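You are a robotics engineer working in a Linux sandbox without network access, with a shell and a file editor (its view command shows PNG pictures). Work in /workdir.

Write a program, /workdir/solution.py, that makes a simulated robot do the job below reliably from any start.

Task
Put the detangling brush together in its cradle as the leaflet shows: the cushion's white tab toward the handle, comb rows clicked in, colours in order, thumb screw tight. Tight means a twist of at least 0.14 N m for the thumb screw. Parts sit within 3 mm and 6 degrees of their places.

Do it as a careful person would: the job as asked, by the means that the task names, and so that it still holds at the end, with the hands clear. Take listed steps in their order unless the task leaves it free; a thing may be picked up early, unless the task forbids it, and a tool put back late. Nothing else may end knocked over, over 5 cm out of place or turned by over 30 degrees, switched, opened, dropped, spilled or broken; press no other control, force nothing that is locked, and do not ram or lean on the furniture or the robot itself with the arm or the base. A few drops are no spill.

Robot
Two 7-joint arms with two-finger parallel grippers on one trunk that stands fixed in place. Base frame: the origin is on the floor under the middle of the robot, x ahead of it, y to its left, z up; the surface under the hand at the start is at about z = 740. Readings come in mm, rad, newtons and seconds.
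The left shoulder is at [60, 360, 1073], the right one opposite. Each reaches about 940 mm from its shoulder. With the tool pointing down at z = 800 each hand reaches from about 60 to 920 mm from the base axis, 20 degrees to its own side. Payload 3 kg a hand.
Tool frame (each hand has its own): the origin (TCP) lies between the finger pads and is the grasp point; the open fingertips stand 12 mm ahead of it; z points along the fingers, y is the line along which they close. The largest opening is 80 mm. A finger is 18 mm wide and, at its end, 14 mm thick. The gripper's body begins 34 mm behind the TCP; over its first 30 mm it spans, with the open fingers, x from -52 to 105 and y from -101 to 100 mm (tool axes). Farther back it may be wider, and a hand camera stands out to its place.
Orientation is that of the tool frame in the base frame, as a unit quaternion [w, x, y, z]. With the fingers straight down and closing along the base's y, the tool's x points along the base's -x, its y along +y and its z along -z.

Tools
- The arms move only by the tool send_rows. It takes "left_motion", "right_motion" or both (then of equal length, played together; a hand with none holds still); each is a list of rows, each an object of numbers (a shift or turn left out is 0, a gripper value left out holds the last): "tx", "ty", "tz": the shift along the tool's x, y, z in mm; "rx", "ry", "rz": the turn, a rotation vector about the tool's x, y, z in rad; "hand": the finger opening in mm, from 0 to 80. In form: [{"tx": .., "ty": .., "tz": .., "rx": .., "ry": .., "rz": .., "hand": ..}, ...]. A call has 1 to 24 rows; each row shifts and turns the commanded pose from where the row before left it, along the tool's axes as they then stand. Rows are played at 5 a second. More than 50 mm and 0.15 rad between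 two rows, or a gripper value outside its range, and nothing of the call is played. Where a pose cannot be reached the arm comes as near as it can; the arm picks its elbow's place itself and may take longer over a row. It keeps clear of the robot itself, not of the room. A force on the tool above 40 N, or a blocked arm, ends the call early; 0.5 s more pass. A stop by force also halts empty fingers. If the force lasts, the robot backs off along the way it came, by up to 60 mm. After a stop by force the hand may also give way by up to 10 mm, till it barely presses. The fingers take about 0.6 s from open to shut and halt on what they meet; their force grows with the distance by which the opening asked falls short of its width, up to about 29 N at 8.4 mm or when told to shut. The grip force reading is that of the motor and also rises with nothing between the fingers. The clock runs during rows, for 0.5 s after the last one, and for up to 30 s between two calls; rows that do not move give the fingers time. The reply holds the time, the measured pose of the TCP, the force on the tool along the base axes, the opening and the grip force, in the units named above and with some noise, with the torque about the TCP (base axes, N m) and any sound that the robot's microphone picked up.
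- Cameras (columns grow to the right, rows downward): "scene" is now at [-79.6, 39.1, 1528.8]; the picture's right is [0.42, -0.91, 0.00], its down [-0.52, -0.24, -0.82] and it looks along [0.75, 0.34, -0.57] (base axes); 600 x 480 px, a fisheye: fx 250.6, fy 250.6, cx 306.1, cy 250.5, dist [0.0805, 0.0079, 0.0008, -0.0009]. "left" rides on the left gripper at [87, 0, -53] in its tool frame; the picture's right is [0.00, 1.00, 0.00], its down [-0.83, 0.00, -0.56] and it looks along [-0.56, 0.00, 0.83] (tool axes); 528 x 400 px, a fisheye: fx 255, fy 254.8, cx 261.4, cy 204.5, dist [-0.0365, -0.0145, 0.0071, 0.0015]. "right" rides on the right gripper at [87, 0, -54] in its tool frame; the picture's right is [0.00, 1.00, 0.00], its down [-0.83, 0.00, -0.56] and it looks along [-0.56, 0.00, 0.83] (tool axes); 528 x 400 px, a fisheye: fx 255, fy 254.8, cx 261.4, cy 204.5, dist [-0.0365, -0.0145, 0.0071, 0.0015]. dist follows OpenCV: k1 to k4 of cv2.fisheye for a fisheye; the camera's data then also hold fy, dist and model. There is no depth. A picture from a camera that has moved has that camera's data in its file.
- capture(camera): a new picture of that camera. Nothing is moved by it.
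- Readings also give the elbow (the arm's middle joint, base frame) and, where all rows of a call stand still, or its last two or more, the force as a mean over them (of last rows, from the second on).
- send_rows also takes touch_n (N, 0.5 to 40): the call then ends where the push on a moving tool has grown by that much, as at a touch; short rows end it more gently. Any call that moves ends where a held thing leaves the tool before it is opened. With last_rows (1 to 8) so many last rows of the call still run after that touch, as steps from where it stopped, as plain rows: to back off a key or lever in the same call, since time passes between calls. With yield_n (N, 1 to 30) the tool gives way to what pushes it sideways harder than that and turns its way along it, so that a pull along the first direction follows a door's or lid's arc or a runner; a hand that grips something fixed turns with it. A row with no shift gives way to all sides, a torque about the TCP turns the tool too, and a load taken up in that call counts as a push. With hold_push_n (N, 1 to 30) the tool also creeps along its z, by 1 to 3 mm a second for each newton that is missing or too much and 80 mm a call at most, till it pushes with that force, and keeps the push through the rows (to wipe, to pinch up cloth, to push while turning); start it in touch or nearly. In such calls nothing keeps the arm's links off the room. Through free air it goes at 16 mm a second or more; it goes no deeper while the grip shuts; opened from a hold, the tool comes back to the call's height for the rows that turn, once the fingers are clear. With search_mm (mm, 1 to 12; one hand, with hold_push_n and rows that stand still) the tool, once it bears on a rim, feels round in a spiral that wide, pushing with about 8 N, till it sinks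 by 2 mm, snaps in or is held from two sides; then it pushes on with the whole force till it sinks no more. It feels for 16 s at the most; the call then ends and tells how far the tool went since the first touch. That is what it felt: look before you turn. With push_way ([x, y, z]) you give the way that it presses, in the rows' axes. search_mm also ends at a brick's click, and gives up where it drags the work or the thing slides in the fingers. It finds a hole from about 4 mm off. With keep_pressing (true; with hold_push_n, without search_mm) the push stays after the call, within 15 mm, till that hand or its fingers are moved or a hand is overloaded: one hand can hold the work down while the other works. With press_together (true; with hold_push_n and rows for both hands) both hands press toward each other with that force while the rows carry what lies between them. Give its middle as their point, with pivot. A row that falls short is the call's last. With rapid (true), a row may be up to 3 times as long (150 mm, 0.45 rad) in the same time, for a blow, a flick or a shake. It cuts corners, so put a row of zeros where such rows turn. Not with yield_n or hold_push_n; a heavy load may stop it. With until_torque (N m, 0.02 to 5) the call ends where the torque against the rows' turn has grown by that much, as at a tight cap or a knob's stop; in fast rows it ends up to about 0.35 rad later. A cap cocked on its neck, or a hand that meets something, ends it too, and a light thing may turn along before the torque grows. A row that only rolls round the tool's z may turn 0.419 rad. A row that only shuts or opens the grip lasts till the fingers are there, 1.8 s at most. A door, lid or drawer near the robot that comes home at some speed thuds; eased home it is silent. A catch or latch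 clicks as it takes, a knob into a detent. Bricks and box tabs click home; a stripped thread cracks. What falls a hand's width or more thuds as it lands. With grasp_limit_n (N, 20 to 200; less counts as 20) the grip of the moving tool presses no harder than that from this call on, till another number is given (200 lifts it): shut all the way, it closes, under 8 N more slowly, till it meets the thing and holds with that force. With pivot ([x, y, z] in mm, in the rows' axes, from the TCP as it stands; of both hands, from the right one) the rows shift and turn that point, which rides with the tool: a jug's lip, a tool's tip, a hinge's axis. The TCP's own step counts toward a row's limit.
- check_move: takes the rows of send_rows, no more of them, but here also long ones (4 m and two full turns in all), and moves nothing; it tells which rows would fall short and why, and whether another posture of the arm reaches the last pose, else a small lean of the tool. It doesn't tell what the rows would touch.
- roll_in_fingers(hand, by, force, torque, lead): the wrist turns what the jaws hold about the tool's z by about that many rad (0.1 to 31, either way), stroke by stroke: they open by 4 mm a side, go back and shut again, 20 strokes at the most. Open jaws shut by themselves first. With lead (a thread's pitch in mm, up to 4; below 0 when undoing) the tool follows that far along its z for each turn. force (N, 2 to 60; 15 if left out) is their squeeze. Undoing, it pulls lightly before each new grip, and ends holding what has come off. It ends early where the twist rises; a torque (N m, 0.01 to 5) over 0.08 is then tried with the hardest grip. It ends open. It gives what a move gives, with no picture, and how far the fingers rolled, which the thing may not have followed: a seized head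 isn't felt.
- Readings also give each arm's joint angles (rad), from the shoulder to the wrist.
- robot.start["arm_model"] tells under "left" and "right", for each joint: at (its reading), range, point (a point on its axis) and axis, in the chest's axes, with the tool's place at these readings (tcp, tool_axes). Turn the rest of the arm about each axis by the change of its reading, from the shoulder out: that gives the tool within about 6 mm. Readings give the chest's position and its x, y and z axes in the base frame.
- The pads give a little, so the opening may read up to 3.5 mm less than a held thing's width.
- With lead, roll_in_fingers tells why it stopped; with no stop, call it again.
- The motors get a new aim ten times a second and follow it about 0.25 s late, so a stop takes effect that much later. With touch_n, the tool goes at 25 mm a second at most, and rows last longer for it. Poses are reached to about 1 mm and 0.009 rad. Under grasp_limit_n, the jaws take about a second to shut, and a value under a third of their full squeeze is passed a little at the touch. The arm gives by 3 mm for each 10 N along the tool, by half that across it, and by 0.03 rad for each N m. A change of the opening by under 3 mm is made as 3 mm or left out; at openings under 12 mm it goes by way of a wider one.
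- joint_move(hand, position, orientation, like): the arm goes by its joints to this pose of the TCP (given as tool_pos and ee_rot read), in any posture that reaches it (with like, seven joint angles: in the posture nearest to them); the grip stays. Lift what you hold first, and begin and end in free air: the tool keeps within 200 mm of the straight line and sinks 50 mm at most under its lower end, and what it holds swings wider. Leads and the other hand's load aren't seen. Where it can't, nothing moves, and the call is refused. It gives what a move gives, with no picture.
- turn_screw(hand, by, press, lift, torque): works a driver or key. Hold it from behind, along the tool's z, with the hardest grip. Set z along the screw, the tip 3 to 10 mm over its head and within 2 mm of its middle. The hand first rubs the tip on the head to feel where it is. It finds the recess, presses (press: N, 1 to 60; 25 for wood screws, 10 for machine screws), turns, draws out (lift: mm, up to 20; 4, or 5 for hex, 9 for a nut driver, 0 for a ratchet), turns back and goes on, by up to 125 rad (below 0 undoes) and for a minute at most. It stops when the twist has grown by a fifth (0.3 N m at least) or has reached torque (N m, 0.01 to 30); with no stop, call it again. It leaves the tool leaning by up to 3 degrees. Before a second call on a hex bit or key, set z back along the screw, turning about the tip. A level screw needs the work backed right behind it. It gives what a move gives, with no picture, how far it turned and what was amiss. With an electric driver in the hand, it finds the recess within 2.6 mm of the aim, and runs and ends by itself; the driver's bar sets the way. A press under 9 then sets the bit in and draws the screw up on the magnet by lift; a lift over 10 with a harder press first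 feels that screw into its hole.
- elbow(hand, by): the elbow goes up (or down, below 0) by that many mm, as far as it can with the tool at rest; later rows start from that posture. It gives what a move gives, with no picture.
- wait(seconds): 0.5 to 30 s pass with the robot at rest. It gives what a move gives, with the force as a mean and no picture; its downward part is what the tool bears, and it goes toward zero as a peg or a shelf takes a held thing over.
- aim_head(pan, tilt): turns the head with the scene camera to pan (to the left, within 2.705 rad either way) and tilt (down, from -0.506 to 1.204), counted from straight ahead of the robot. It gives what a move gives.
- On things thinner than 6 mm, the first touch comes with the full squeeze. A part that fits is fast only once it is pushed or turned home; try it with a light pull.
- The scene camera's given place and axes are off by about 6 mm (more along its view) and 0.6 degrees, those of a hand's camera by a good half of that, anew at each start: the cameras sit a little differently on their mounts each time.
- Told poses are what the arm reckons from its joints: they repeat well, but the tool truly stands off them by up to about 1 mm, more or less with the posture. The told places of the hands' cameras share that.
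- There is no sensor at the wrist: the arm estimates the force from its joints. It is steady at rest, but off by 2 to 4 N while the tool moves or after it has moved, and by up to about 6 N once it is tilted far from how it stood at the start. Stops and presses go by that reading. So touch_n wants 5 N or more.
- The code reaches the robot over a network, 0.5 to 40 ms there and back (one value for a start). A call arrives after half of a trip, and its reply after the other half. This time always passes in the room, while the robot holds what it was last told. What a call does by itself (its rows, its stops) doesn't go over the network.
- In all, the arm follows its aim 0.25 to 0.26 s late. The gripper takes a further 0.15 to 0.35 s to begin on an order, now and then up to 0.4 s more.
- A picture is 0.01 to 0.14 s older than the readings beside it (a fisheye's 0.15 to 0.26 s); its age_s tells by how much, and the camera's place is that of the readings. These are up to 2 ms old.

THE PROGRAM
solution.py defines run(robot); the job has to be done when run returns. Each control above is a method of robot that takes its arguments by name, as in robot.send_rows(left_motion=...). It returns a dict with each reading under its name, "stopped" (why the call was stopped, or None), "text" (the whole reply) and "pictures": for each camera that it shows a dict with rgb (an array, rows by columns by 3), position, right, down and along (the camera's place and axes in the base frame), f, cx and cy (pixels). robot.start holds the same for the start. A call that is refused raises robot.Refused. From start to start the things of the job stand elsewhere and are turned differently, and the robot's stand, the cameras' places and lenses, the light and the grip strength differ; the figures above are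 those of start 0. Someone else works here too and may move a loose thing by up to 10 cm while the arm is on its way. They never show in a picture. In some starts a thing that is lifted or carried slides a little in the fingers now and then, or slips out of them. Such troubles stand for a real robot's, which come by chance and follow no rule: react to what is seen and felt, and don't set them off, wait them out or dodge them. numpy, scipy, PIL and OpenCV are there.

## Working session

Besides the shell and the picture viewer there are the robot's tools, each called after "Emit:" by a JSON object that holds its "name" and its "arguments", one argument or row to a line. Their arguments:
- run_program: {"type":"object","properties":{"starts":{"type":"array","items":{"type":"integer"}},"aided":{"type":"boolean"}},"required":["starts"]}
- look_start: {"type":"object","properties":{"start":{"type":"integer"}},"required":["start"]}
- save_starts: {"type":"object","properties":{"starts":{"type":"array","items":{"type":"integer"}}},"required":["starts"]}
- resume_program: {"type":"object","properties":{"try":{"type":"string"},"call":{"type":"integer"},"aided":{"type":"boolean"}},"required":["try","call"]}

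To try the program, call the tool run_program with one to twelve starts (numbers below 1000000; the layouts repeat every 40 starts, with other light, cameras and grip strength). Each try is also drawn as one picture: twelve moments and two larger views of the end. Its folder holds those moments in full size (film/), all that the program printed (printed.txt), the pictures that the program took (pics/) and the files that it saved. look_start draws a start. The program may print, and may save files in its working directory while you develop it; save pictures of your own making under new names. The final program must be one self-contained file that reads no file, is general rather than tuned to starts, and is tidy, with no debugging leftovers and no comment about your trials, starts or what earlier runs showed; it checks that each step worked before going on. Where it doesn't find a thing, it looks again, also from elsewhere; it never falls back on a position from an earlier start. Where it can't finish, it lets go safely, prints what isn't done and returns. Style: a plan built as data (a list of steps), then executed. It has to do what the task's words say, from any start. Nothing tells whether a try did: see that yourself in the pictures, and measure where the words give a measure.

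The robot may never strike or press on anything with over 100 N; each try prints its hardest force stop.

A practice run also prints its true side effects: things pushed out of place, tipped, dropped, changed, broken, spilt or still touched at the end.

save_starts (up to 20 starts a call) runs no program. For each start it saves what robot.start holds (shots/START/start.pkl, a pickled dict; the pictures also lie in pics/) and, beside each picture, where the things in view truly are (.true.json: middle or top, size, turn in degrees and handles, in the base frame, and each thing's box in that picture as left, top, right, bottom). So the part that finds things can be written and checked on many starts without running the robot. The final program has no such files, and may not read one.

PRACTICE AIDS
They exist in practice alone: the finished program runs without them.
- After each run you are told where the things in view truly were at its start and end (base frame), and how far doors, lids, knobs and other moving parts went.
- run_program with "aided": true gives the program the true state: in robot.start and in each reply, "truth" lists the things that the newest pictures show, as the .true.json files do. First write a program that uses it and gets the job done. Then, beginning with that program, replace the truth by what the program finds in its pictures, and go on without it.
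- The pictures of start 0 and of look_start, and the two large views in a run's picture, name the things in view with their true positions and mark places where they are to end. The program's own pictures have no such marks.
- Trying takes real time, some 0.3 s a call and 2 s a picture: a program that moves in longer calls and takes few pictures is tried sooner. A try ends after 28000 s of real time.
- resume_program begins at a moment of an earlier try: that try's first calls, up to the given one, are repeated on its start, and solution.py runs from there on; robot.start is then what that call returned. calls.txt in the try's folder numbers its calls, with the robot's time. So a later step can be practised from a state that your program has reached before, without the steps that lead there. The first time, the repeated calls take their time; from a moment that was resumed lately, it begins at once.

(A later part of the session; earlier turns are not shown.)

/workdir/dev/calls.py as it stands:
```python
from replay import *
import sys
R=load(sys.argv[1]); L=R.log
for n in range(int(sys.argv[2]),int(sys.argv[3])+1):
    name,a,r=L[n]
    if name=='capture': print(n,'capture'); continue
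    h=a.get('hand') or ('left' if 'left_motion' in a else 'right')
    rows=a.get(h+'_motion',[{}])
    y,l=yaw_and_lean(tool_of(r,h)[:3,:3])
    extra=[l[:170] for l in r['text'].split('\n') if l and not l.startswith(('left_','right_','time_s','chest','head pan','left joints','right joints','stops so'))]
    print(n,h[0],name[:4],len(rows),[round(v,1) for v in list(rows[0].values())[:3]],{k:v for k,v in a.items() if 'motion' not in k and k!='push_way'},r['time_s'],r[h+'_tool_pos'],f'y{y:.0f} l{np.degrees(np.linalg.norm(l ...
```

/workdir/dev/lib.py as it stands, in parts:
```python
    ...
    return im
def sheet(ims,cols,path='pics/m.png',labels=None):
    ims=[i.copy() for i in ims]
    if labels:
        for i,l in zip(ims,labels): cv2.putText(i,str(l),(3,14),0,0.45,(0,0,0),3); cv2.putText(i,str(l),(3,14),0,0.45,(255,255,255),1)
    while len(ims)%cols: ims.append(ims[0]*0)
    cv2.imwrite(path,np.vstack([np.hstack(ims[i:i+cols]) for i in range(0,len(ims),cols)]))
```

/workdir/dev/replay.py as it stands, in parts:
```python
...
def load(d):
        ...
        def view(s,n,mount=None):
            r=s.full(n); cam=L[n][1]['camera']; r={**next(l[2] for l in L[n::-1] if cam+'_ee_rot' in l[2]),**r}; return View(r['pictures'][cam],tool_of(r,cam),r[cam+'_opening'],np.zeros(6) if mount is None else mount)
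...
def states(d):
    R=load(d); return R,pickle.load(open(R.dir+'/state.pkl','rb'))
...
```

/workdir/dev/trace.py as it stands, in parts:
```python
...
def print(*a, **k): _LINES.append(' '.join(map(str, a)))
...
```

```bash
cd /workdir; grep -n "frame" runs/022_start36/trace.txt | cut -c1-220 | tail -30; echo; tail -32 runs/022_start36/trace.txt | cut -c1-260
```

```text
136:#636 t1095 seek frame
137:   #639 seek -> frame [443.  351.5 744.4] r0/0 ov 0.35 sup 0.18 nv1 err [ 102.   759.5 -288.6] ttilt 90
138:   #642 inspect -> frame LOST true [341.0, -408.0, 1033.0]
139:#642 t1104 seek frame
140:   #648 seek -> frame [537.2 383.7 744.4] r0/0 ov 0.36 sup 0.14 nv2 err [ 196.2  791.7 -288.6] ttilt 90
141:   #652 inspect -> frame LOST true [341.0, -408.0, 1033.0]
142:#652 t1133 seek frame
143:   #656 seek -> frame [469.5 352.8 744.4] r0/0 ov 0.37 sup 0.15 nv1 err [ 128.5  760.8 -288.6] ttilt 90
144:   #660 inspect -> frame LOST true [341.0, -408.0, 1033.0]
145:#660 t1150 seek frame
146:   #663 seek -> frame [397.6 351.5 744.4] r0/0 ov 0.36 sup 0.14 nv1 err [  56.6  759.5 -288.6] ttilt 90
147:   #670 inspect -> frame LOST true [341.0, -409.0, 1033.0]
148:#670 t1172 seek frame
149:   #689 seek -> frame [518.3 350.1 744.4] r0/0 ov 0.46 sup 0.19 nv1 err [-133.7  407.1 -256.6] ttilt 90
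150:   #694 inspect -> frame LOST true [341.0, -408.0, 1034.0]
151:#694 t1214 seek frame
152:   #697 seek -> frame [450.3 351.5 744.4] r0/0 ov 0.36 sup 0.13 nv1 err [ 109.3  760.5 -289.6] ttilt 90
153:   #700 inspect -> frame LOST true [341.0, -408.0, 1034.0]
154:#700 t1223 seek frame
155:   #703 seek -> frame [384.4 351.6 744.4] r0/0 ov 0.36 sup 0.16 nv1 err [  43.4  759.6 -289.6] ttilt 90
156:   #706 inspect -> frame LOST true [341.0, -409.0, 1034.0]
157:#706 t1236 seek frame
158:lay the frame on: the hand fell short of its pose
160:#714 t1258 seek frame
161:lay the frame on: the hand fell short of its pose
163:#721 t1269 seek frame
164:lay the frame on: the hand fell short of its pose
166:#728 t1280 seek frame
167:lay the frame on: the hand fell short of its pose
169:Not done: lay the frame on; set the thumb screw in its hole; tighten the thumb screw

#642 t1104 seek frame
   #648 seek -> frame [537.2 383.7 744.4] r0/0 ov 0.36 sup 0.14 nv2 err [ 196.2  791.7 -288.6] ttilt 90
   #652 inspect -> frame LOST true [341.0, -408.0, 1033.0]
#652 t1133 seek frame
   #656 seek -> frame [469.5 352.8 744.4] r0/0 ov 0.37 sup 0.15 nv1 err [ 128.5  760.8 -288.6] ttilt 90
   #660 inspect -> frame LOST true [341.0, -408.0, 1033.0]
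#660 t1150 seek frame
   #663 seek -> frame [397.6 351.5 744.4] r0/0 ov 0.36 sup 0.14 nv1 err [  56.6  759.5 -288.6] ttilt 90
   #670 inspect -> frame LOST true [341.0, -409.0, 1033.0]
#670 t1172 seek frame
   #689 seek -> frame [518.3 350.1 744.4] r0/0 ov 0.46 sup 0.19 nv1 err [-133.7  407.1 -256.6] ttilt 90
   #694 inspect -> frame LOST true [341.0, -408.0, 1034.0]
#694 t1214 seek frame
   #697 seek -> frame [450.3 351.5 744.4] r0/0 ov 0.36 sup 0.13 nv1 err [ 109.3  760.5 -289.6] ttilt 90
   #700 inspect -> frame LOST true [341.0, -408.0, 1034.0]
#700 t1223 seek frame
   #703 seek -> frame [384.4 351.6 744.4] r0/0 ov 0.36 sup 0.16 nv1 err [  43.4  759.6 -289.6] ttilt 90
   #706 inspect -> frame LOST true [341.0, -409.0, 1034.0]
#706 t1236 seek frame
lay the frame on: the hand fell short of its pose
#712 t1256 recover op 80.0 held False
#714 t1258 seek frame
lay the frame on: the hand fell short of its pose
#719 t1267 recover op 80.0 held False
#721 t1269 seek frame
lay the frame on: the hand fell short of its pose
#726 t1278 recover op 80.0 held False
#728 t1280 seek frame
lay the frame on: the hand fell short of its pose
#733 t1290 recover op 80.0 held False
Not done: lay the frame on; set the thumb screw in its hole; tighten the thumb screw
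END calls 739 t 1295 cpu 288
```

```bash
cd /workdir; sed -n 105,137p runs/022_start36/trace.txt | cut -c1-260; echo ------; tail -22 runs/022_start44/trace.txt | cut -c1-220
```

```text
#479 t820 approach tip right w36.5 m5.0 lean 51 blue row [421.  -62.1 744.5] r0/0  err [-1.  -0.1  0.5] ttilt 90
   #486 pick -> op 36.1
      #491 send_rows {'touch_n': 6.0} [420.8, -73.0, 758.4] F [1.4, -0.8, 2.7] op 36.1 ['stopped in row 12 (right hand): TOUCH']
#493 t842 approach fit right w36.5 m5.0 lean 0 blue row [421.  -62.1 756.7] r1/0  err [ 0.   1.9 -0.3] ttilt 0
   #502 pick -> op 35.9
   #506 sight: inhand [-0.43  0.51 -0.26] [-0.1  1.4 -0.1] back [-0.09  0.16] seat [0.23 0.4 ] home [591.   33.6 783.2]
   #510 sight: inhand [ 0.35  0.2  -0.3 ] [0.  0.6 0. ] back [ 0.34 -0.  ] seat [0.26 0.52] home [591.1  34.1 783. ]
      #512 send_rows {'touch_n': 6.0} [591.8, 33.9, 785.0] F [0.3, -1.4, 1.3] op 35.9 ['stopped in row 16 (right hand): TOUCH']
      #513 send_rows {'hold_push_n': 24.0} [592.3, 34.5, 783.4] F [-5.5, -3.7, 23.4] op 35.9 ['heard: snap']
   #518 sits -> True blue row [592.7  36.6 776.6] r1/0  err [ 0.7  0.6 -0.4] ttilt 0
   #527 inspect -> frame [729.  225.2 744.4] r0/0 ov 0.83 sup 0.70 nv3 err [0.  0.2 0.4] ttilt 0
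#527 t894 approach fit left w56 m5.0 lean 0 frame [729.  225.2 744.4] r0/0 ov 0.83 sup 0.70 nv3 err [0.  0.2 0.4] ttilt 0
   #534 pick -> op 54.8
lay the frame on: DROPPED at [-10. -12.   0.]
#541 t918 recover op 0.0 held True
#544 t922 seek frame
   #549 seek -> frame [588.2  44.4 744.4] r0/0 ov 0.39 sup 0.19 nv1 err [ 11.2   2.4 -39.6] ttilt 37
   #557 inspect -> frame [578.2  41.9 784.5] r0/38 ov 0.68 sup 0.86 nv3 err [ 1.2 -0.1  0.5] ttilt 37
#557 t946 approach shift right w56 m5.0 lean 35 frame [578.2  41.9 784.5] r0/38 ov 0.68 sup 0.86 nv3 err [ 1.2 -0.1  0.5] ttilt 37
lay the frame on: the fingers did not close on the frame as expected
#567 t973 recover op 66.1 held False
   #578 inspect -> frame LOST true [341.0, -407.0, 1035.0]
#578 t988 seek frame
   #597 seek -> frame [518.2 350.1 744.4] r0/0 ov 0.46 sup 0.17 nv1 err [-135.8  405.1 -256.6] ttilt 90
   #602 inspect -> frame LOST true [341.0, -407.0, 1034.0]
#602 t1025 seek frame
   #608 seek -> frame [458.  422.  850.1] r0/37 ov 0.47 sup 0.17 nv2 err [ 118.   829.  -183.9] ttilt 90
   #612 inspect -> frame LOST true [342.0, -407.0, 1034.0]
#612 t1054 seek frame
   #631 seek -> frame [518.  350.4 744.4] r0/0 ov 0.46 sup 0.18 nv1 err [-133.   406.4 -257.6] ttilt 89
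   #636 inspect -> frame LOST true [341.0, -408.0, 1033.0]
#636 t1095 seek frame
   #639 seek -> frame [443.  351.5 744.4] r0/0 ov 0.35 sup 0.18 nv1 err [ 102.   759.5 -288.6] ttilt 90
------
   #572 pick -> op 54.7
lay the frame on: DROPPED at [-29. -22.   0.]
#579 t932 recover op 0.0 held True
#582 t935 seek frame
   #590 seek -> frame [567.4 -64.9 777.9] r0/49 ov 0.81 sup 0.92 nv2 err [-0.6  0.1 -0.1] ttilt 48
   #596 inspect -> frame [567.4 -64.8 777.9] r0/49 ov 0.71 sup 0.84 nv2 err [-0.6  0.2 -0.1] ttilt 48
lay the frame on: there is no room to take the frame
#596 t976 recover op 79.7 held False
   #603 inspect -> frame [567.4 -64.8 777.9] r0/49 ov 0.71 sup 0.83 nv2 err [-0.6  0.2 -0.1] ttilt 48
lay the frame on: there is no room to take the frame
#603 t990 recover op 79.7 held False
   #610 inspect -> frame [567.4 -65.  777.8] r0/49 ov 0.73 sup 0.85 nv2 err [-0.6  0.  -0.2] ttilt 48
lay the frame on: there is no room to take the frame
#610 t1004 recover op 79.7 held False
   #617 inspect -> frame [567.5 -64.9 778.1] r0/49 ov 0.71 sup 0.84 nv2 err [-0.5  0.1  0.1] ttilt 48
lay the frame on: there is no room to take the frame
#617 t1018 recover op 79.7 held False
   #624 inspect -> frame [567.4 -65.  778.2] r0/49 ov 0.71 sup 0.84 nv2 err [-0.6 -0.   0.2] ttilt 48
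lay the frame on: there is no room to take the frame
#624 t1032 recover op 79.7 held False
Not done: lay the frame on; set the thumb screw in its hole; tighten the thumb screw
END calls 627 t 1040 cpu 205
```

```bash
cd /workdir; ./py dev/calls.py 022_start36 556 572 | cut -c1-250; cat > /tmp/v.py <<'E'
from replay import *
import sys
R,S=states(sys.argv[1])
ims=[R.view(int(n)).lens['rgb'] for n in sys.argv[2:]]
for im,n in zip(ims,sys.argv[2:]): cv2.putText(im,n,(5,20),0,0.7,(255,255,0),2)
while len(ims)%3: ims.append(ims[0]*0)
cv2.imwrite('pics/m.png',np.vstack([np.hstack(ims[i:i+3]) for i in range(0,len(ims),3)])[...,::-1])
E
cp /tmp/v.py dev/v.py; ./py -c "
from replay import *
for d in ('022_start36','022_start44'):
    R,S=states(d); print([(n,S[n]['caller']) for n in S if 550<n<600])"
```

```text
556 r send 2 [0.0] {} 946.5 [578.3, 42.0, 853.9] y113 l0 [0.6, -0.6, -0.6] 80.0  
557 capture
558 r send 7 [-1.4, 0.4, 2.3] {} 951.6 [571.9, 49.8, 838.7] y84 l35 [0.7, 0.4, 4.3] 65.9  
559 r send 3 [0.0, 2.6, 3.8] {'touch_n': 8.0} 952.9 [571.7, 50.3, 824.3] y84 l34 [0.6, -0.4, 3.9] 65.9  
560 r send 2 [0.0] {} 953.9 [571.7, 50.2, 824.4] y84 l34 [0.6, -0.4, 4.0] 65.9  
561 capture
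562 r send 1 [-0.3, 2.9, 3.2] {} 962.6 [571.1, 50.1, 820.1] y84 l35 [0.5, -0.1, 2.8] 65.9  
563 r send 7 [-0.0, 1.6, 2.4] {'touch_n': 6.0} 964.5 [571.2, 50.0, 800.2] y84 l35 [-0.2, -0.5, 3.4] 65.9  
564 r send 7 [-0.0, 0.5, 0.7] {'touch_n': 6.0} 966.5 [571.1, 50.4, 793.9] y84 l35 [-0.3, 0.2, 4.5] 65.9  
565 r send 3 [0.0] {} 968.4 [571.6, 50.1, 796.8] y84 l35 [-0.3, -0.4, 9.3] 17.8  
566 r send 3 [0.0] {} 969.5 [571.6, 50.2, 796.8] y84 l35 [-0.3, -0.2, 9.2] 17.8  
567 r send 3 [66.0] {} 972.6 [570.8, 50.4, 798.5] y84 l34 [1.1, 0.1, 1.9] 66.1  
568 r send 3 [0.1, -4.7, -6.9] {} 973.7 [571.3, 50.2, 818.4] y84 l34 [1.0, -0.6, 1.8] 66.1  
569 r send 3 [0.0] {} 974.9 [571.3, 50.2, 818.4] y84 l34 [0.8, -0.7, 1.7] 66.1  
570 r send 1 [0.1, -5.7, -8.4] {} 975.8 [571.3, 49.8, 828.7] y84 l34 [0.2, -0.4, 0.3] 66.1  
571 r send 8 [0.9, -2.5, -2.1] {} 978.0 [577.3, 42.0, 854.2] y38 l0 [0.2, 0.0, -0.6] 80.0  
572 r send 2 [0.0] {} 979.0 [577.0, 42.2, 854.2] y38 l0 [0.3, 0.1, -0.4] 80.0  
[(553, 'look_near'), (557, 'look_near'), (561, 'approach'), (573, 'look_near'), (578, 'look_near'), (581, 'look_near'), (584, 'look_near'), (587, 'look_near'), (593, 'overview'), (597, 'overview')]
[(552, 'insert'), (559, 'look_near'), (563, 'look_near'), (568, 'approach'), (587, 'look_near'), (590, 'look_near'), (593, 'look_near'), (596, 'look_near')]
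```

```bash
cd /workdir; ./py dev/v.py 022_start36 553 557 561 573 578 581; cp pics/m.png pics/m1.png; ./py dev/v.py 022_start44 590 593 596
```

```text
(no output)
```

View /workdir/pics/m1.png

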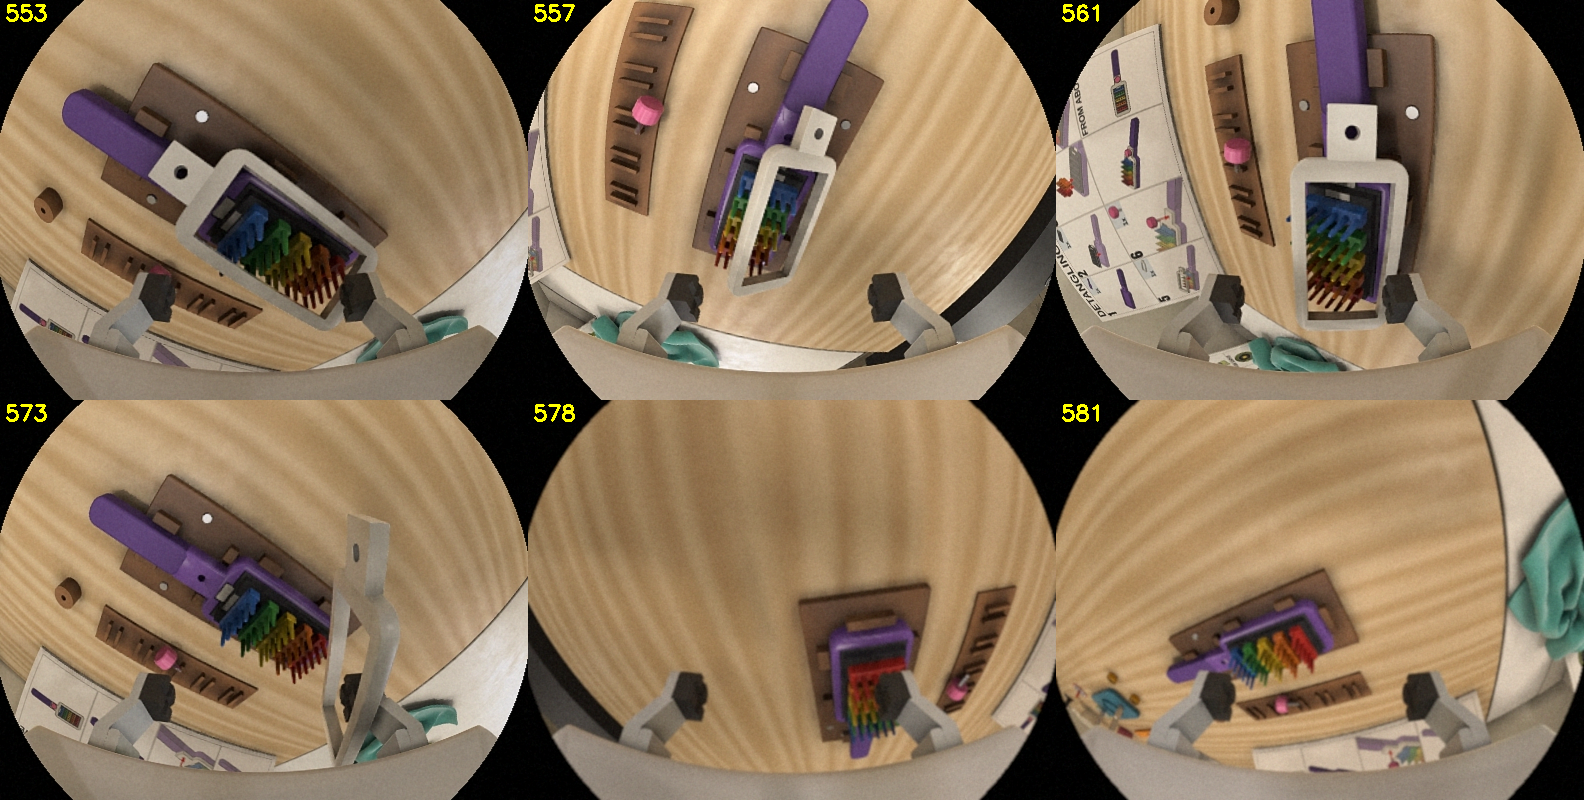

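View /workdir/pics/m.png

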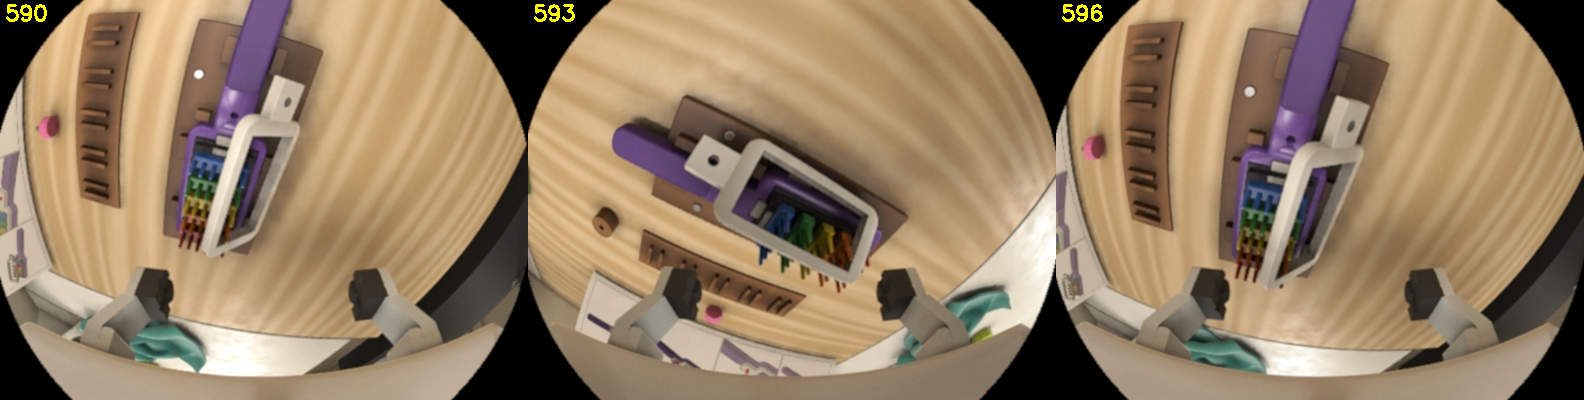

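```bash
cd /workdir; ./py dev/calls.py 022_start36 700 722 j | cut -c1-250; grep -n "thumb screw\|STOP\|stopped" runs/022_start37/trace.txt | tail -22 | cut -c1-230
```

```text
700 capture
701 l send 2 [-0.0, 0.0, -29.9] {} 1230.6 [451.0, 351.8, 874.1] y-1 l0 [0.9, -1.9, -0.2] 80.0  [-1.705, 0.677, 1.567, 2.672, -1.065, 0.799, 0.737]
702 l send 2 [0.0] {} 1231.6 [450.9, 351.3, 874.1] y-1 l0 [0.9, -2.2, 0.3] 80.0  [-1.703, 0.679, 1.566, 2.67, -1.065, 0.801, 0.737]
703 capture
704 l send 2 [33.1, -0.7, 29.9] {} 1234.7 [383.5, 351.4, 814.5] y-2 l0 [-0.4, -0.4, 2.1] 80.0  [-1.679, 0.637, 1.37, 2.822, -1.332, 0.644, 0.894]
705 l send 2 [0.0] {} 1235.7 [384.6, 351.2, 814.2] y-1 l0 [1.1, -0.8, 2.1] 80.0  [-1.676, 0.639, 1.367, 2.819, -1.333, 0.644, 0.895]
706 capture
707 l send 2 [-0.0, 0.0, -30.0] {} 1243.4 [384.5, 351.1, 815.1] y-1 l0 [1.5, 0.2, 0.3] 80.0 ["left hand out of reach, approached as far as the arm can: row 1 (row 1: the arm would meet the robot's body; short by 29.0 mm and 0.0 rad)"] [-1.681, 0.637,
708 l send 3 [0.0] {} 1244.6 [384.5, 351.2, 815.1] y-1 l0 [1.4, 0.3, 0.4] 80.0  [-1.681, 0.637, 1.374, 2.82, -1.33, 0.646, 0.892]
709 l send 24 [0.0, 0.0, -2.0] {'touch_n': 8.0} 1251.3 [384.2, 351.1, 829.5] y-1 l0 [0.7, -0.9, -0.7] 80.0  [-1.861, 1.45, 1.45, 2.819, -1.646, 1.417, 0.93]
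710 l send 3 [0.0] {} 1252.4 [384.2, 351.1, 829.5] y-1 l0 [0.8, -0.9, -0.6] 80.0  [-1.861, 1.45, 1.45, 2.819, -1.646, 1.417, 0.93]
711 l send 8 [0.0, 0.0, -2.0] {'touch_n': 8.0} 1254.6 [384.2, 351.1, 829.5] y-1 l0 [0.6, -0.7, -0.7] 80.0  [-1.861, 1.45, 1.45, 2.819, -1.646, 1.417, 0.93]
712 l send 3 [0.0] {} 1255.7 [384.2, 351.1, 829.5] y-1 l0 [0.8, -0.7, -0.6] 80.0  [-1.861, 1.45, 1.45, 2.819, -1.646, 1.417, 0.93]
713 l send 3 [0.0, 0.0, -8.3] {} 1256.5 [384.2, 351.1, 829.5] y-1 l0 [0.7, -0.8, -0.6] 80.0 ["left hand out of reach, approached as far as the arm can: row 1 (row 1: the arm would meet the robot's body; short by 8.0 mm and 0.0 rad)"] [-1.861, 1.45, 1
714 l send 3 [0.0] {} 1257.6 [384.2, 351.1, 829.5] y-1 l0 [0.8, -0.8, -0.7] 80.0  [-1.861, 1.45, 1.45, 2.819, -1.646, 1.417, 0.93]
715 l send 1 [-0.2, 0.5, -44.9] {} 1258.6 [384.2, 351.1, 829.5] y-1 l0 [0.7, -0.8, -0.6] 80.0 ["left hand out of reach, approached as far as the arm can: row 1 (row 1: the arm would meet the robot's body; short by 45.0 mm and 0.0 rad)"] [-1.861, 1.45
716 l send 3 [0.0] {} 1259.7 [384.2, 351.1, 829.5] y-1 l0 [0.8, -0.7, -0.8] 80.0  [-1.861, 1.45, 1.45, 2.819, -1.646, 1.417, 0.93]
717 l send 24 [-0.0, 0.0, -2.0] {'touch_n': 8.0} 1265.1 [384.2, 351.1, 829.5] y-1 l0 [0.7, -0.8, -0.7] 80.0  [-1.861, 1.45, 1.45, 2.819, -1.646, 1.417, 0.93]
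718 l send 3 [0.0] {} 1266.2 [384.2, 351.1, 829.5] y-1 l0 [0.7, -0.7, -0.7] 80.0  [-1.861, 1.45, 1.45, 2.819, -1.646, 1.417, 0.93]
719 l send 1 [0.0] {'touch_n': 8.0} 1267.0 [384.2, 351.1, 829.5] y-1 l0 [0.8, -0.6, -0.6] 80.0  [-1.861, 1.45, 1.45, 2.819, -1.646, 1.417, 0.93]
720 l send 3 [0.0, 0.0, -8.3] {} 1267.7 [384.2, 351.1, 829.5] y-1 l0 [0.8, -0.6, -0.8] 80.0 ["left hand out of reach, approached as far as the arm can: row 1 (row 1: the arm would meet the robot's body; short by 8.0 mm and 0.0 rad)"] [-1.861, 1.45, 1
721 l send 3 [0.0] {} 1268.8 [384.2, 351.1, 829.5] y-1 l0 [0.8, -0.7, -0.7] 80.0  [-1.861, 1.45, 1.45, 2.819, -1.646, 1.417, 0.93]
722 l send 1 [-0.2, 0.5, -44.9] {} 1269.8 [384.2, 351.1, 829.5] y-1 l0 [0.8, -0.7, -0.7] 80.0 ["left hand out of reach, approached as far as the arm can: row 1 (row 1: the arm would meet the robot's body; short by 45.0 mm and 0.0 rad)"] [-1.861, 1.45
175:laying a part down: the right arm was stopped: stopped in row 1 (right hand): the force on the tool passed its limit at 40 N (the readings are from after the stop); the commanded pose is now the measured one
176:#761 t1200 seek thumb screw
177:   #764 seek -> thumb screw [ 443.  -196.4  750.5] r0/0 ov 0.79 sup 0.27 nv1 err [ 19.    7.6 -14.5] ttilt 0
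178:   #770 inspect -> thumb screw [ 428.8 -200.5  771. ] r0/16 ov 0.86 sup 0.43 nv3 err [4.8 3.5 6. ] ttilt 0
179:#770 t1214 approach shift right w21.2 m5.0 lean 1 thumb screw [ 428.8 -200.5  771. ] r0/16 ov 0.86 sup 0.43 nv3 err [4.8 3.5 6. ] ttilt 0
180:   #774 approach -> REPLAN thumb screw [ 428.7 -201.1  769.2] r0/31 ov 0.91 sup 0.70 nv3 err [4.7 2.9 4.2] ttilt 0
181:#774 t1220 approach shift right w21.2 m5.0 lean 1 thumb screw [ 428.7 -201.1  769.2] r0/31 ov 0.91 sup 0.70 nv3 err [4.7 2.9 4.2] ttilt 0
183:      #786 send_rows {'touch_n': 8.0} [416.6, -282.4, 776.9] F [-0.9, 1.7, 3.2] op 21.1 ['stops so far: 1, the hardest at 40 N', 'stopped in row 2 (right hand): TOUCH']
184:set the thumb screw in its hole: the right arm was stopped: stopped in row 2 (right hand): the force on the tool changed by as much as was asked; the commanded pose now lies on the row's line, as far along as the tool got
186:      #788 send_rows {} [415.8, -282.7, 777.0] F [0.2, 2.1, -2.7] op 20.9 ['stops so far: 2, the hardest at 40 N', 'stopped in row 1 (right hand): the force on the tool passed its limit at 40 N (the readings are from after the
187:laying a part down: the right arm was stopped: stopped in row 1 (right hand): the force on the tool passed its limit at 40 N (the readings are from after the stop); the commanded pose is now the measured one
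188:#790 t1242 seek thumb screw
189:   #793 seek -> thumb screw [ 438.2 -279.   750.5] r0/0 ov 0.80 sup 0.37 nv1 err [ 20.2   7.  -14.5] ttilt 0
190:   #799 inspect -> thumb screw [ 415.9 -287.3  764.6] r0/81 ov 0.81 sup 0.57 nv3 err [-2.1 -1.3 -0.4] ttilt 0
191:#799 t1256 approach shift right w21.2 m5.0 lean 6 thumb screw [ 415.9 -287.3  764.6] r0/81 ov 0.81 sup 0.57 nv3 err [-2.1 -1.3 -0.4] ttilt 0
192:      #806 send_rows {'touch_n': 6.0} [417.1, -286.9, 784.5] F [2.6, 1.6, 0.8] op 31.4 ['stops so far: 2, the hardest at 40 N', 'stopped in row 3 (right hand): TOUCH']
193:set the thumb screw in its hole: the fingers met something at the thumb screw
195:   #813 inspect -> thumb screw [ 417.1 -287.5  764.4] r0/83 ov 0.83 sup 0.63 nv2 err [-0.9 -1.5 -0.6] ttilt 0
196:#813 t1276 approach shift right w21.2 m5.0 lean 0 thumb screw [ 417.1 -287.5  764.4] r0/83 ov 0.83 sup 0.63 nv2 err [-0.9 -1.5 -0.6] ttilt 0
197:      #820 send_rows {'touch_n': 6.0} [416.7, -286.6, 781.5] F [0.9, 1.0, 1.9] op 31.2 ['stops so far: 2, the hardest at 40 N', 'stopped in row 5 (right hand): TOUCH']
198:set the thumb screw in its hole: the fingers met something at the thumb screw
200:Not done: set the thumb screw in its hole; tighten the thumb screw
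```

```bash
cd /workdir; cat > dev/postures.py <<'E'
import sys,glob,pickle,numpy as np
np.set_printoptions(suppress=True,linewidth=200,precision=2)
for d in sorted(glob.glob('/workdir/runs/'+sys.argv[1]+'_start*')):
    L=pickle.load(open(d+'/log.pkl','rb')); out=d.split('/')[-1]
    for h in ('right','left'):
        rs=[l[2] for l in L if h+'_elbow' in l[2]]
        J=np.array([r[h+'_joint angles'] for r in rs]); E=np.array([r[h+'_elbow'] for r in rs])
        out+=f' | {h[0]} j1 {J[:,0].min():.1f}..{J[:,0].max():.1f} j2 {J[:,1].min():.1f}..{J[:,1].max():.1f} j4max {J[:,3].max():.2f} ez {E[:,2].min():.0f}'
    print(out, 'short', sum('out of reach' in l[2]['text'] for l in L))
E
./py dev/postures.py '02[012]'; ./py -c "
import pickle,numpy as np
s=pickle.load(open('shots/1/start.pkl','rb')); print(s['arm_model']['left']['range'])
import json,glob
P=[]
for n in range(40):
    seen={}
    for f in glob.glob(f'shots/{n}/pics/*.true.json'):
        t=json.load(open(f)); t=t if isinstance(t,list) else t.get('things',t)
        for o in t:
            if any(k in o['name'] for k in ('row','cushion','frame','screw')) and 'holder' not in o['name'] and 'rack' not in o['name']: seen[o['name']]=o.get('centre') or o.get('top')
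    P+=list(seen.values())
P=np.array(P); print(P.min(0),P.max(0)); d=np.minimum(np.linalg.norm(P[:,:2]-[60,360],axis=1),np.linalg.norm(P[:,:2]-[60,-360],axis=1)); print(np.sort(d)[:10], np.sort(d)[-5:])"
```

```text
020_start10 | r j1 -0.4..0.5 j2 -0.8..1.1 j4max 2.82 ez 1140 | l j1 -0.9..0.7 j2 -0.9..1.1 j4max 2.80 ez 1159 short 0
020_start14 | r j1 -0.9..0.7 j2 -0.9..1.3 j4max 2.82 ez 1072 | l j1 -2.5..0.5 j2 -0.9..1.6 j4max 2.80 ez 1032 short 0
020_start15 | r j1 -1.0..1.2 j2 -0.9..1.3 j4max 2.83 ez 1077 | l j1 -2.5..0.6 j2 -0.9..1.3 j4max 2.79 ez 1126 short 0
020_start16 | r j1 -1.0..0.8 j2 -0.9..1.3 j4max 2.83 ez 1093 | l j1 -2.5..0.6 j2 -0.9..1.3 j4max 2.80 ez 1110 short 0
020_start17 | r j1 -2.1..0.6 j2 -1.2..1.2 j4max 2.82 ez 1119 | l j1 -2.5..0.6 j2 -1.4..1.5 j4max 2.80 ez 1054 short 0
020_start18 | r j1 -2.5..1.0 j2 -1.2..1.3 j4max 2.88 ez 1082 | l j1 -2.5..0.6 j2 -0.9..1.3 j4max 2.78 ez 1122 short 0
020_start19 | r j1 -2.4..0.6 j2 -1.5..1.1 j4max 2.82 ez 1054 | l j1 -2.5..0.6 j2 -0.9..1.4 j4max 2.80 ez 1067 short 0
020_start20 | r j1 -1.2..0.7 j2 -0.8..1.3 j4max 2.82 ez 1083 | l j1 -2.5..0.7 j2 -0.9..1.4 j4max 2.80 ez 1101 short 0
020_start21 | r j1 -1.0..1.1 j2 -0.9..1.2 j4max 2.82 ez 1106 | l j1 -2.5..0.6 j2 -0.9..1.4 j4max 2.80 ez 1102 short 0
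020_start22 | r j1 -0.7..1.0 j2 -0.8..1.3 j4max 2.82 ez 1095 | l j1 -2.5..0.5 j2 -1.4..1.2 j4max 2.80 ez 1076 short 0
020_start23 | r j1 -1.1..1.3 j2 -0.8..1.3 j4max 2.85 ez 1087 | l j1 -2.5..0.6 j2 -0.9..1.3 j4max 2.79 ez 1119 short 0
020_start7 | r j1 -2.5..0.8 j2 -1.5..1.3 j4max 2.83 ez 1055 | l j1 -2.5..0.6 j2 -1.1..1.4 j4max 2.79 ez 1079 short 0
021_start10 | r j1 -2.4..0.8 j2 -1.3..1.2 j4max 2.82 ez 1097 | l j1 -2.5..0.7 j2 -1.3..1.1 j4max 2.86 ez 1089 short 0
021_start24 | r j1 -0.8..0.6 j2 -0.8..1.4 j4max 2.82 ez 1070 | l j1 -2.5..0.6 j2 -0.9..1.3 j4max 2.81 ez 1099 short 0
021_start25 | r j1 -2.5..0.7 j2 -1.3..1.3 j4max 2.83 ez 1095 | l j1 -2.4..0.5 j2 -1.1..1.2 j4max 2.80 ez 1137 short 0
021_start26 | r j1 -1.2..1.1 j2 -0.8..1.2 j4max 2.83 ez 1105 | l j1 -2.5..0.7 j2 -0.9..1.2 j4max 2.80 ez 1137 short 0
021_start27 | r j1 -2.5..0.5 j2 -1.4..1.3 j4max 2.84 ez 1082 | l j1 -0.8..0.7 j2 -0.9..1.0 j4max 2.81 ez 1168 short 0
021_start28 | r j1 -0.8..1.4 j2 -0.8..1.4 j4max 2.83 ez 1047 | l j1 -2.5..0.5 j2 -1.4..1.1 j4max 2.81 ez 1088 short 0
021_start29 | r j1 -2.4..0.7 j2 -1.5..1.0 j4max 2.82 ez 1039 | l j1 -2.5..0.6 j2 -0.9..1.4 j4max 2.79 ez 1123 short 0
021_start30 | r j1 -2.2..0.7 j2 -1.4..1.1 j4max 2.82 ez 1059 | l j1 -2.5..0.5 j2 -1.1..1.3 j4max 2.88 ez 1093 short 4
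021_start31 | r j1 -2.5..1.2 j2 -0.8..1.3 j4max 2.82 ez 1104 | l j1 -2.5..0.6 j2 -0.9..1.2 j4max 2.80 ez 1170 short 0
021_start32 | r j1 -1.4..0.8 j2 -0.8..1.3 j4max 2.82 ez 1090 | l j1 -2.5..0.7 j2 -0.9..1.5 j4max 2.83 ez 1046 short 0
021_start33 | r j1 -1.2..0.6 j2 -0.8..0.9 j4max 2.82 ez 1203 | l j1 -0.7..0.7 j2 -0.8..1.2 j4max 2.81 ez 1114 short 0
021_start34 | r j1 -2.4..0.6 j2 -1.5..1.1 j4max 2.82 ez 1056 | l j1 -2.5..0.6 j2 -0.9..1.4 j4max 2.79 ez 1111 short 0
022_start15 | r j1 -2.5..1.2 j2 -0.8..1.3 j4max 2.82 ez 1079 | l j1 -2.5..0.6 j2 -0.9..1.4 j4max 2.79 ez 1106 short 0
022_start19 | r j1 -2.5..0.6 j2 -1.5..1.2 j4max 2.83 ez 1056 | l j1 -2.5..0.6 j2 -0.9..1.4 j4max 2.80 ez 1071 short 0
022_start23 | r j1 -1.2..1.3 j2 -0.8..1.3 j4max 2.86 ez 1093 | l j1 -2.5..0.6 j2 -0.9..1.3 j4max 2.79 ez 1124 short 0
022_start24 | r j1 -0.9..1.3 j2 -0.8..1.3 j4max 2.82 ez 1085 | l j1 -2.5..0.6 j2 -0.9..1.3 j4max 2.80 ez 1092 short 0
022_start33 | r j1 -1.2..0.7 j2 -0.8..0.8 j4max 2.82 ez 1245 | l j1 -0.7..0.7 j2 -0.8..1.2 j4max 2.81 ez 1114 short 0
022_start35 | r j1 -0.9..1.5 j2 -0.8..1.3 j4max 2.82 ez 1089 | l j1 -2.5..0.5 j2 -0.9..1.4 j4max 2.79 ez 1076 short 0
022_start36 | r j1 -2.3..0.6 j2 -1.4..1.0 j4max 2.82 ez 1085 | l j1 -2.5..0.5 j2 -1.1..1.5 j4max 2.87 ez 1089 short 10
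022_start37 | r j1 -1.2..2.2 j2 -0.9..1.2 j4max 2.83 ez 1119 | l j1 -2.5..0.8 j2 -0.9..1.4 j4max 2.81 ez 1097 short 0
022_start38 | r j1 -2.5..0.8 j2 -1.2..1.4 j4max 2.82 ez 1063 | l j1 -2.5..0.6 j2 -0.9..1.4 j4max 2.79 ez 1080 short 0
022_start39 | r j1 -2.4..1.2 j2 -1.5..1.3 j4max 2.83 ez 1065 | l j1 -2.5..0.5 j2 -0.9..1.4 j4max 2.79 ez 1105 short 0
022_start40 | r j1 -2.5..1.4 j2 -0.8..1.5 j4max 2.82 ez 1058 | l j1 -2.5..0.6 j2 -0.9..1.4 j4max 2.79 ez 1066 short 0
022_start44 | r j1 -2.5..0.9 j2 -1.2..1.1 j4max 2.82 ez 1149 | l j1 -2.5..0.6 j2 -0.9..1.3 j4max 2.79 ez 1121 short 0
[[-2.86234, 2.86234], [-1.72788, 1.72788], [-2.86234, 2.86234], [0.10472, 3.03687], [-2.86234, 2.86234], [-0.57596, 3.12414], [-3.64774, 2.07694]]
[ 393. -411.  744.] [862. 284. 756.]
[391.06521195 406.72472263 415.24571039 431.87266642 437.00114416
 446.36308091 449.80551353 450.96008693 459.59656222 461.53331407] [822.98238134 824.5635209  826.16039605 837.73504165 839.17399864]
```

```bash
cd /workdir; ./py dev/calls.py 021_start30 0 2000 j | grep -B3 -A3 "out of reach" | cut -c1-330 | head -40
```

```text
115 l send 3 [0.0] {} 190.8 [698.1, 146.6, 753.1] y-65 l1 [-0.3, -0.8, 1.9] 36.3  [-2.169, -1.084, 2.365, 1.588, 0.918, 0.89, -1.304]
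116 l send 3 [0.2, -0.1, -14.9] {} 192.1 [697.9, 146.6, 797.7] y-65 l1 [1.3, -0.3, -0.6] 36.3  [-2.143, -0.997, 2.328, 1.628, 0.859, 0.932, -1.283]
117 l send 24 [-2.8, -15.6, 0.1] {} 197.4 [385.8, -70.1, 798.3] y120 l7 [0.9, -1.2, 0.9] 36.3  [-1.859, -0.48, 2.841, 2.3, 0.504, 0.29, -3.637]
118 l send 7 [-0.6, -0.0, 4.4] {'touch_n': 8.0} 199.1 [385.2, -70.9, 777.8] y120 l6 [0.5, -1.3, 1.0] 36.3 ['left hand out of reach, approached as far as the arm can: row 6 (row 6: joint 3, 7 at its end (1 is at the shoulder); short by 6.0 mm and 0.017 rad)'] [-1.866, -0.538, 2.859, 2.276, 0.518, 0.267, -3.641]
119 l send 3 [0.0] {} 200.2 [385.2, -70.9, 777.9] y120 l6 [0.5, -1.1, 1.0] 36.3  [-1.866, -0.536, 2.859, 2.276, 0.518, 0.267, -3.641]
120 l send 8 [-0.3, -0.2, 1.7] {'touch_n': 8.0} 201.9 [385.0, -71.1, 770.9] y120 l6 [0.1, -0.9, 2.0] 36.3 ['left hand out of reach, approached as far as the arm can: row 6 (row 6: joint 3, 7 at its end (1 is at the shoulder); short by 4.0 mm and 0.017 rad)'] [-1.862, -0.557, 2.859, 2.267, 0.518, 0.262, -3.636]
121 l send 3 [0.0] {} 203.0 [384.9, -71.2, 770.9] y120 l6 [0.1, -0.8, 1.9] 36.3  [-1.862, -0.557, 2.859, 2.267, 0.518, 0.262, -3.636]
122 l send 2 [-0.8, -0.7, 2.4] {'touch_n': 6.0} 203.9 [384.9, -71.1, 769.7] y120 l6 [0.0, -0.7, 1.2] 36.3 ['left hand out of reach, approached as far as the arm can: row 2 (row 2: joint 3, 7 at its end (1 is at the shoulder); short by 4.0 mm and 0.035 rad)'] [-1.864, -0.559, 2.862, 2.267, 0.52, 0.26, -3.637]
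123 l send 3 [0.0] {} 205.1 [384.9, -71.2, 769.7] y120 l6 [-0.1, -0.7, 1.3] 36.3  [-1.864, -0.559, 2.862, 2.267, 0.52, 0.26, -3.637]
124 l send 16 [-0.2, -0.1, 1.0] {'touch_n': 6.0} 207.4 [385.1, -71.6, 763.1] y120 l6 [0.9, -1.8, 1.8] 36.3 ['left hand out of reach, approached as far as the arm can: row 9 (row 9: joint 3, 7 at its end (1 is at the shoulder); short by 3.0 mm and 0.017 rad)'] [-1.866, -0.578, 2.864, 2.257, 0.522, 0.253, -3.634]
125 l send 3 [0.0] {} 208.5 [385.0, -71.8, 763.2] y120 l6 [0.7, -1.9, 1.9] 36.3  [-1.866, -0.578, 2.866, 2.257, 0.522, 0.253, -3.634]
126 l send 3 [44.5] {} 210.0 [384.9, -71.8, 763.2] y120 l6 [0.7, -1.8, 1.8] 44.0  [-1.866, -0.578, 2.866, 2.257, 0.522, 0.253, -3.634]
127 l send 3 [1.0, -0.2, -9.9] {} 211.1 [384.4, -71.6, 793.4] y120 l6 [1.6, -1.0, -0.6] 44.0  [-1.813, -0.503, 2.803, 2.286, 0.476, 0.305, -3.595]Traceback (most recent call last):
  File "/workdir/dev/calls.py", line 5, in <module>
    name,a,r=L[n]
             ~^^^
IndexError: list index out of range
```

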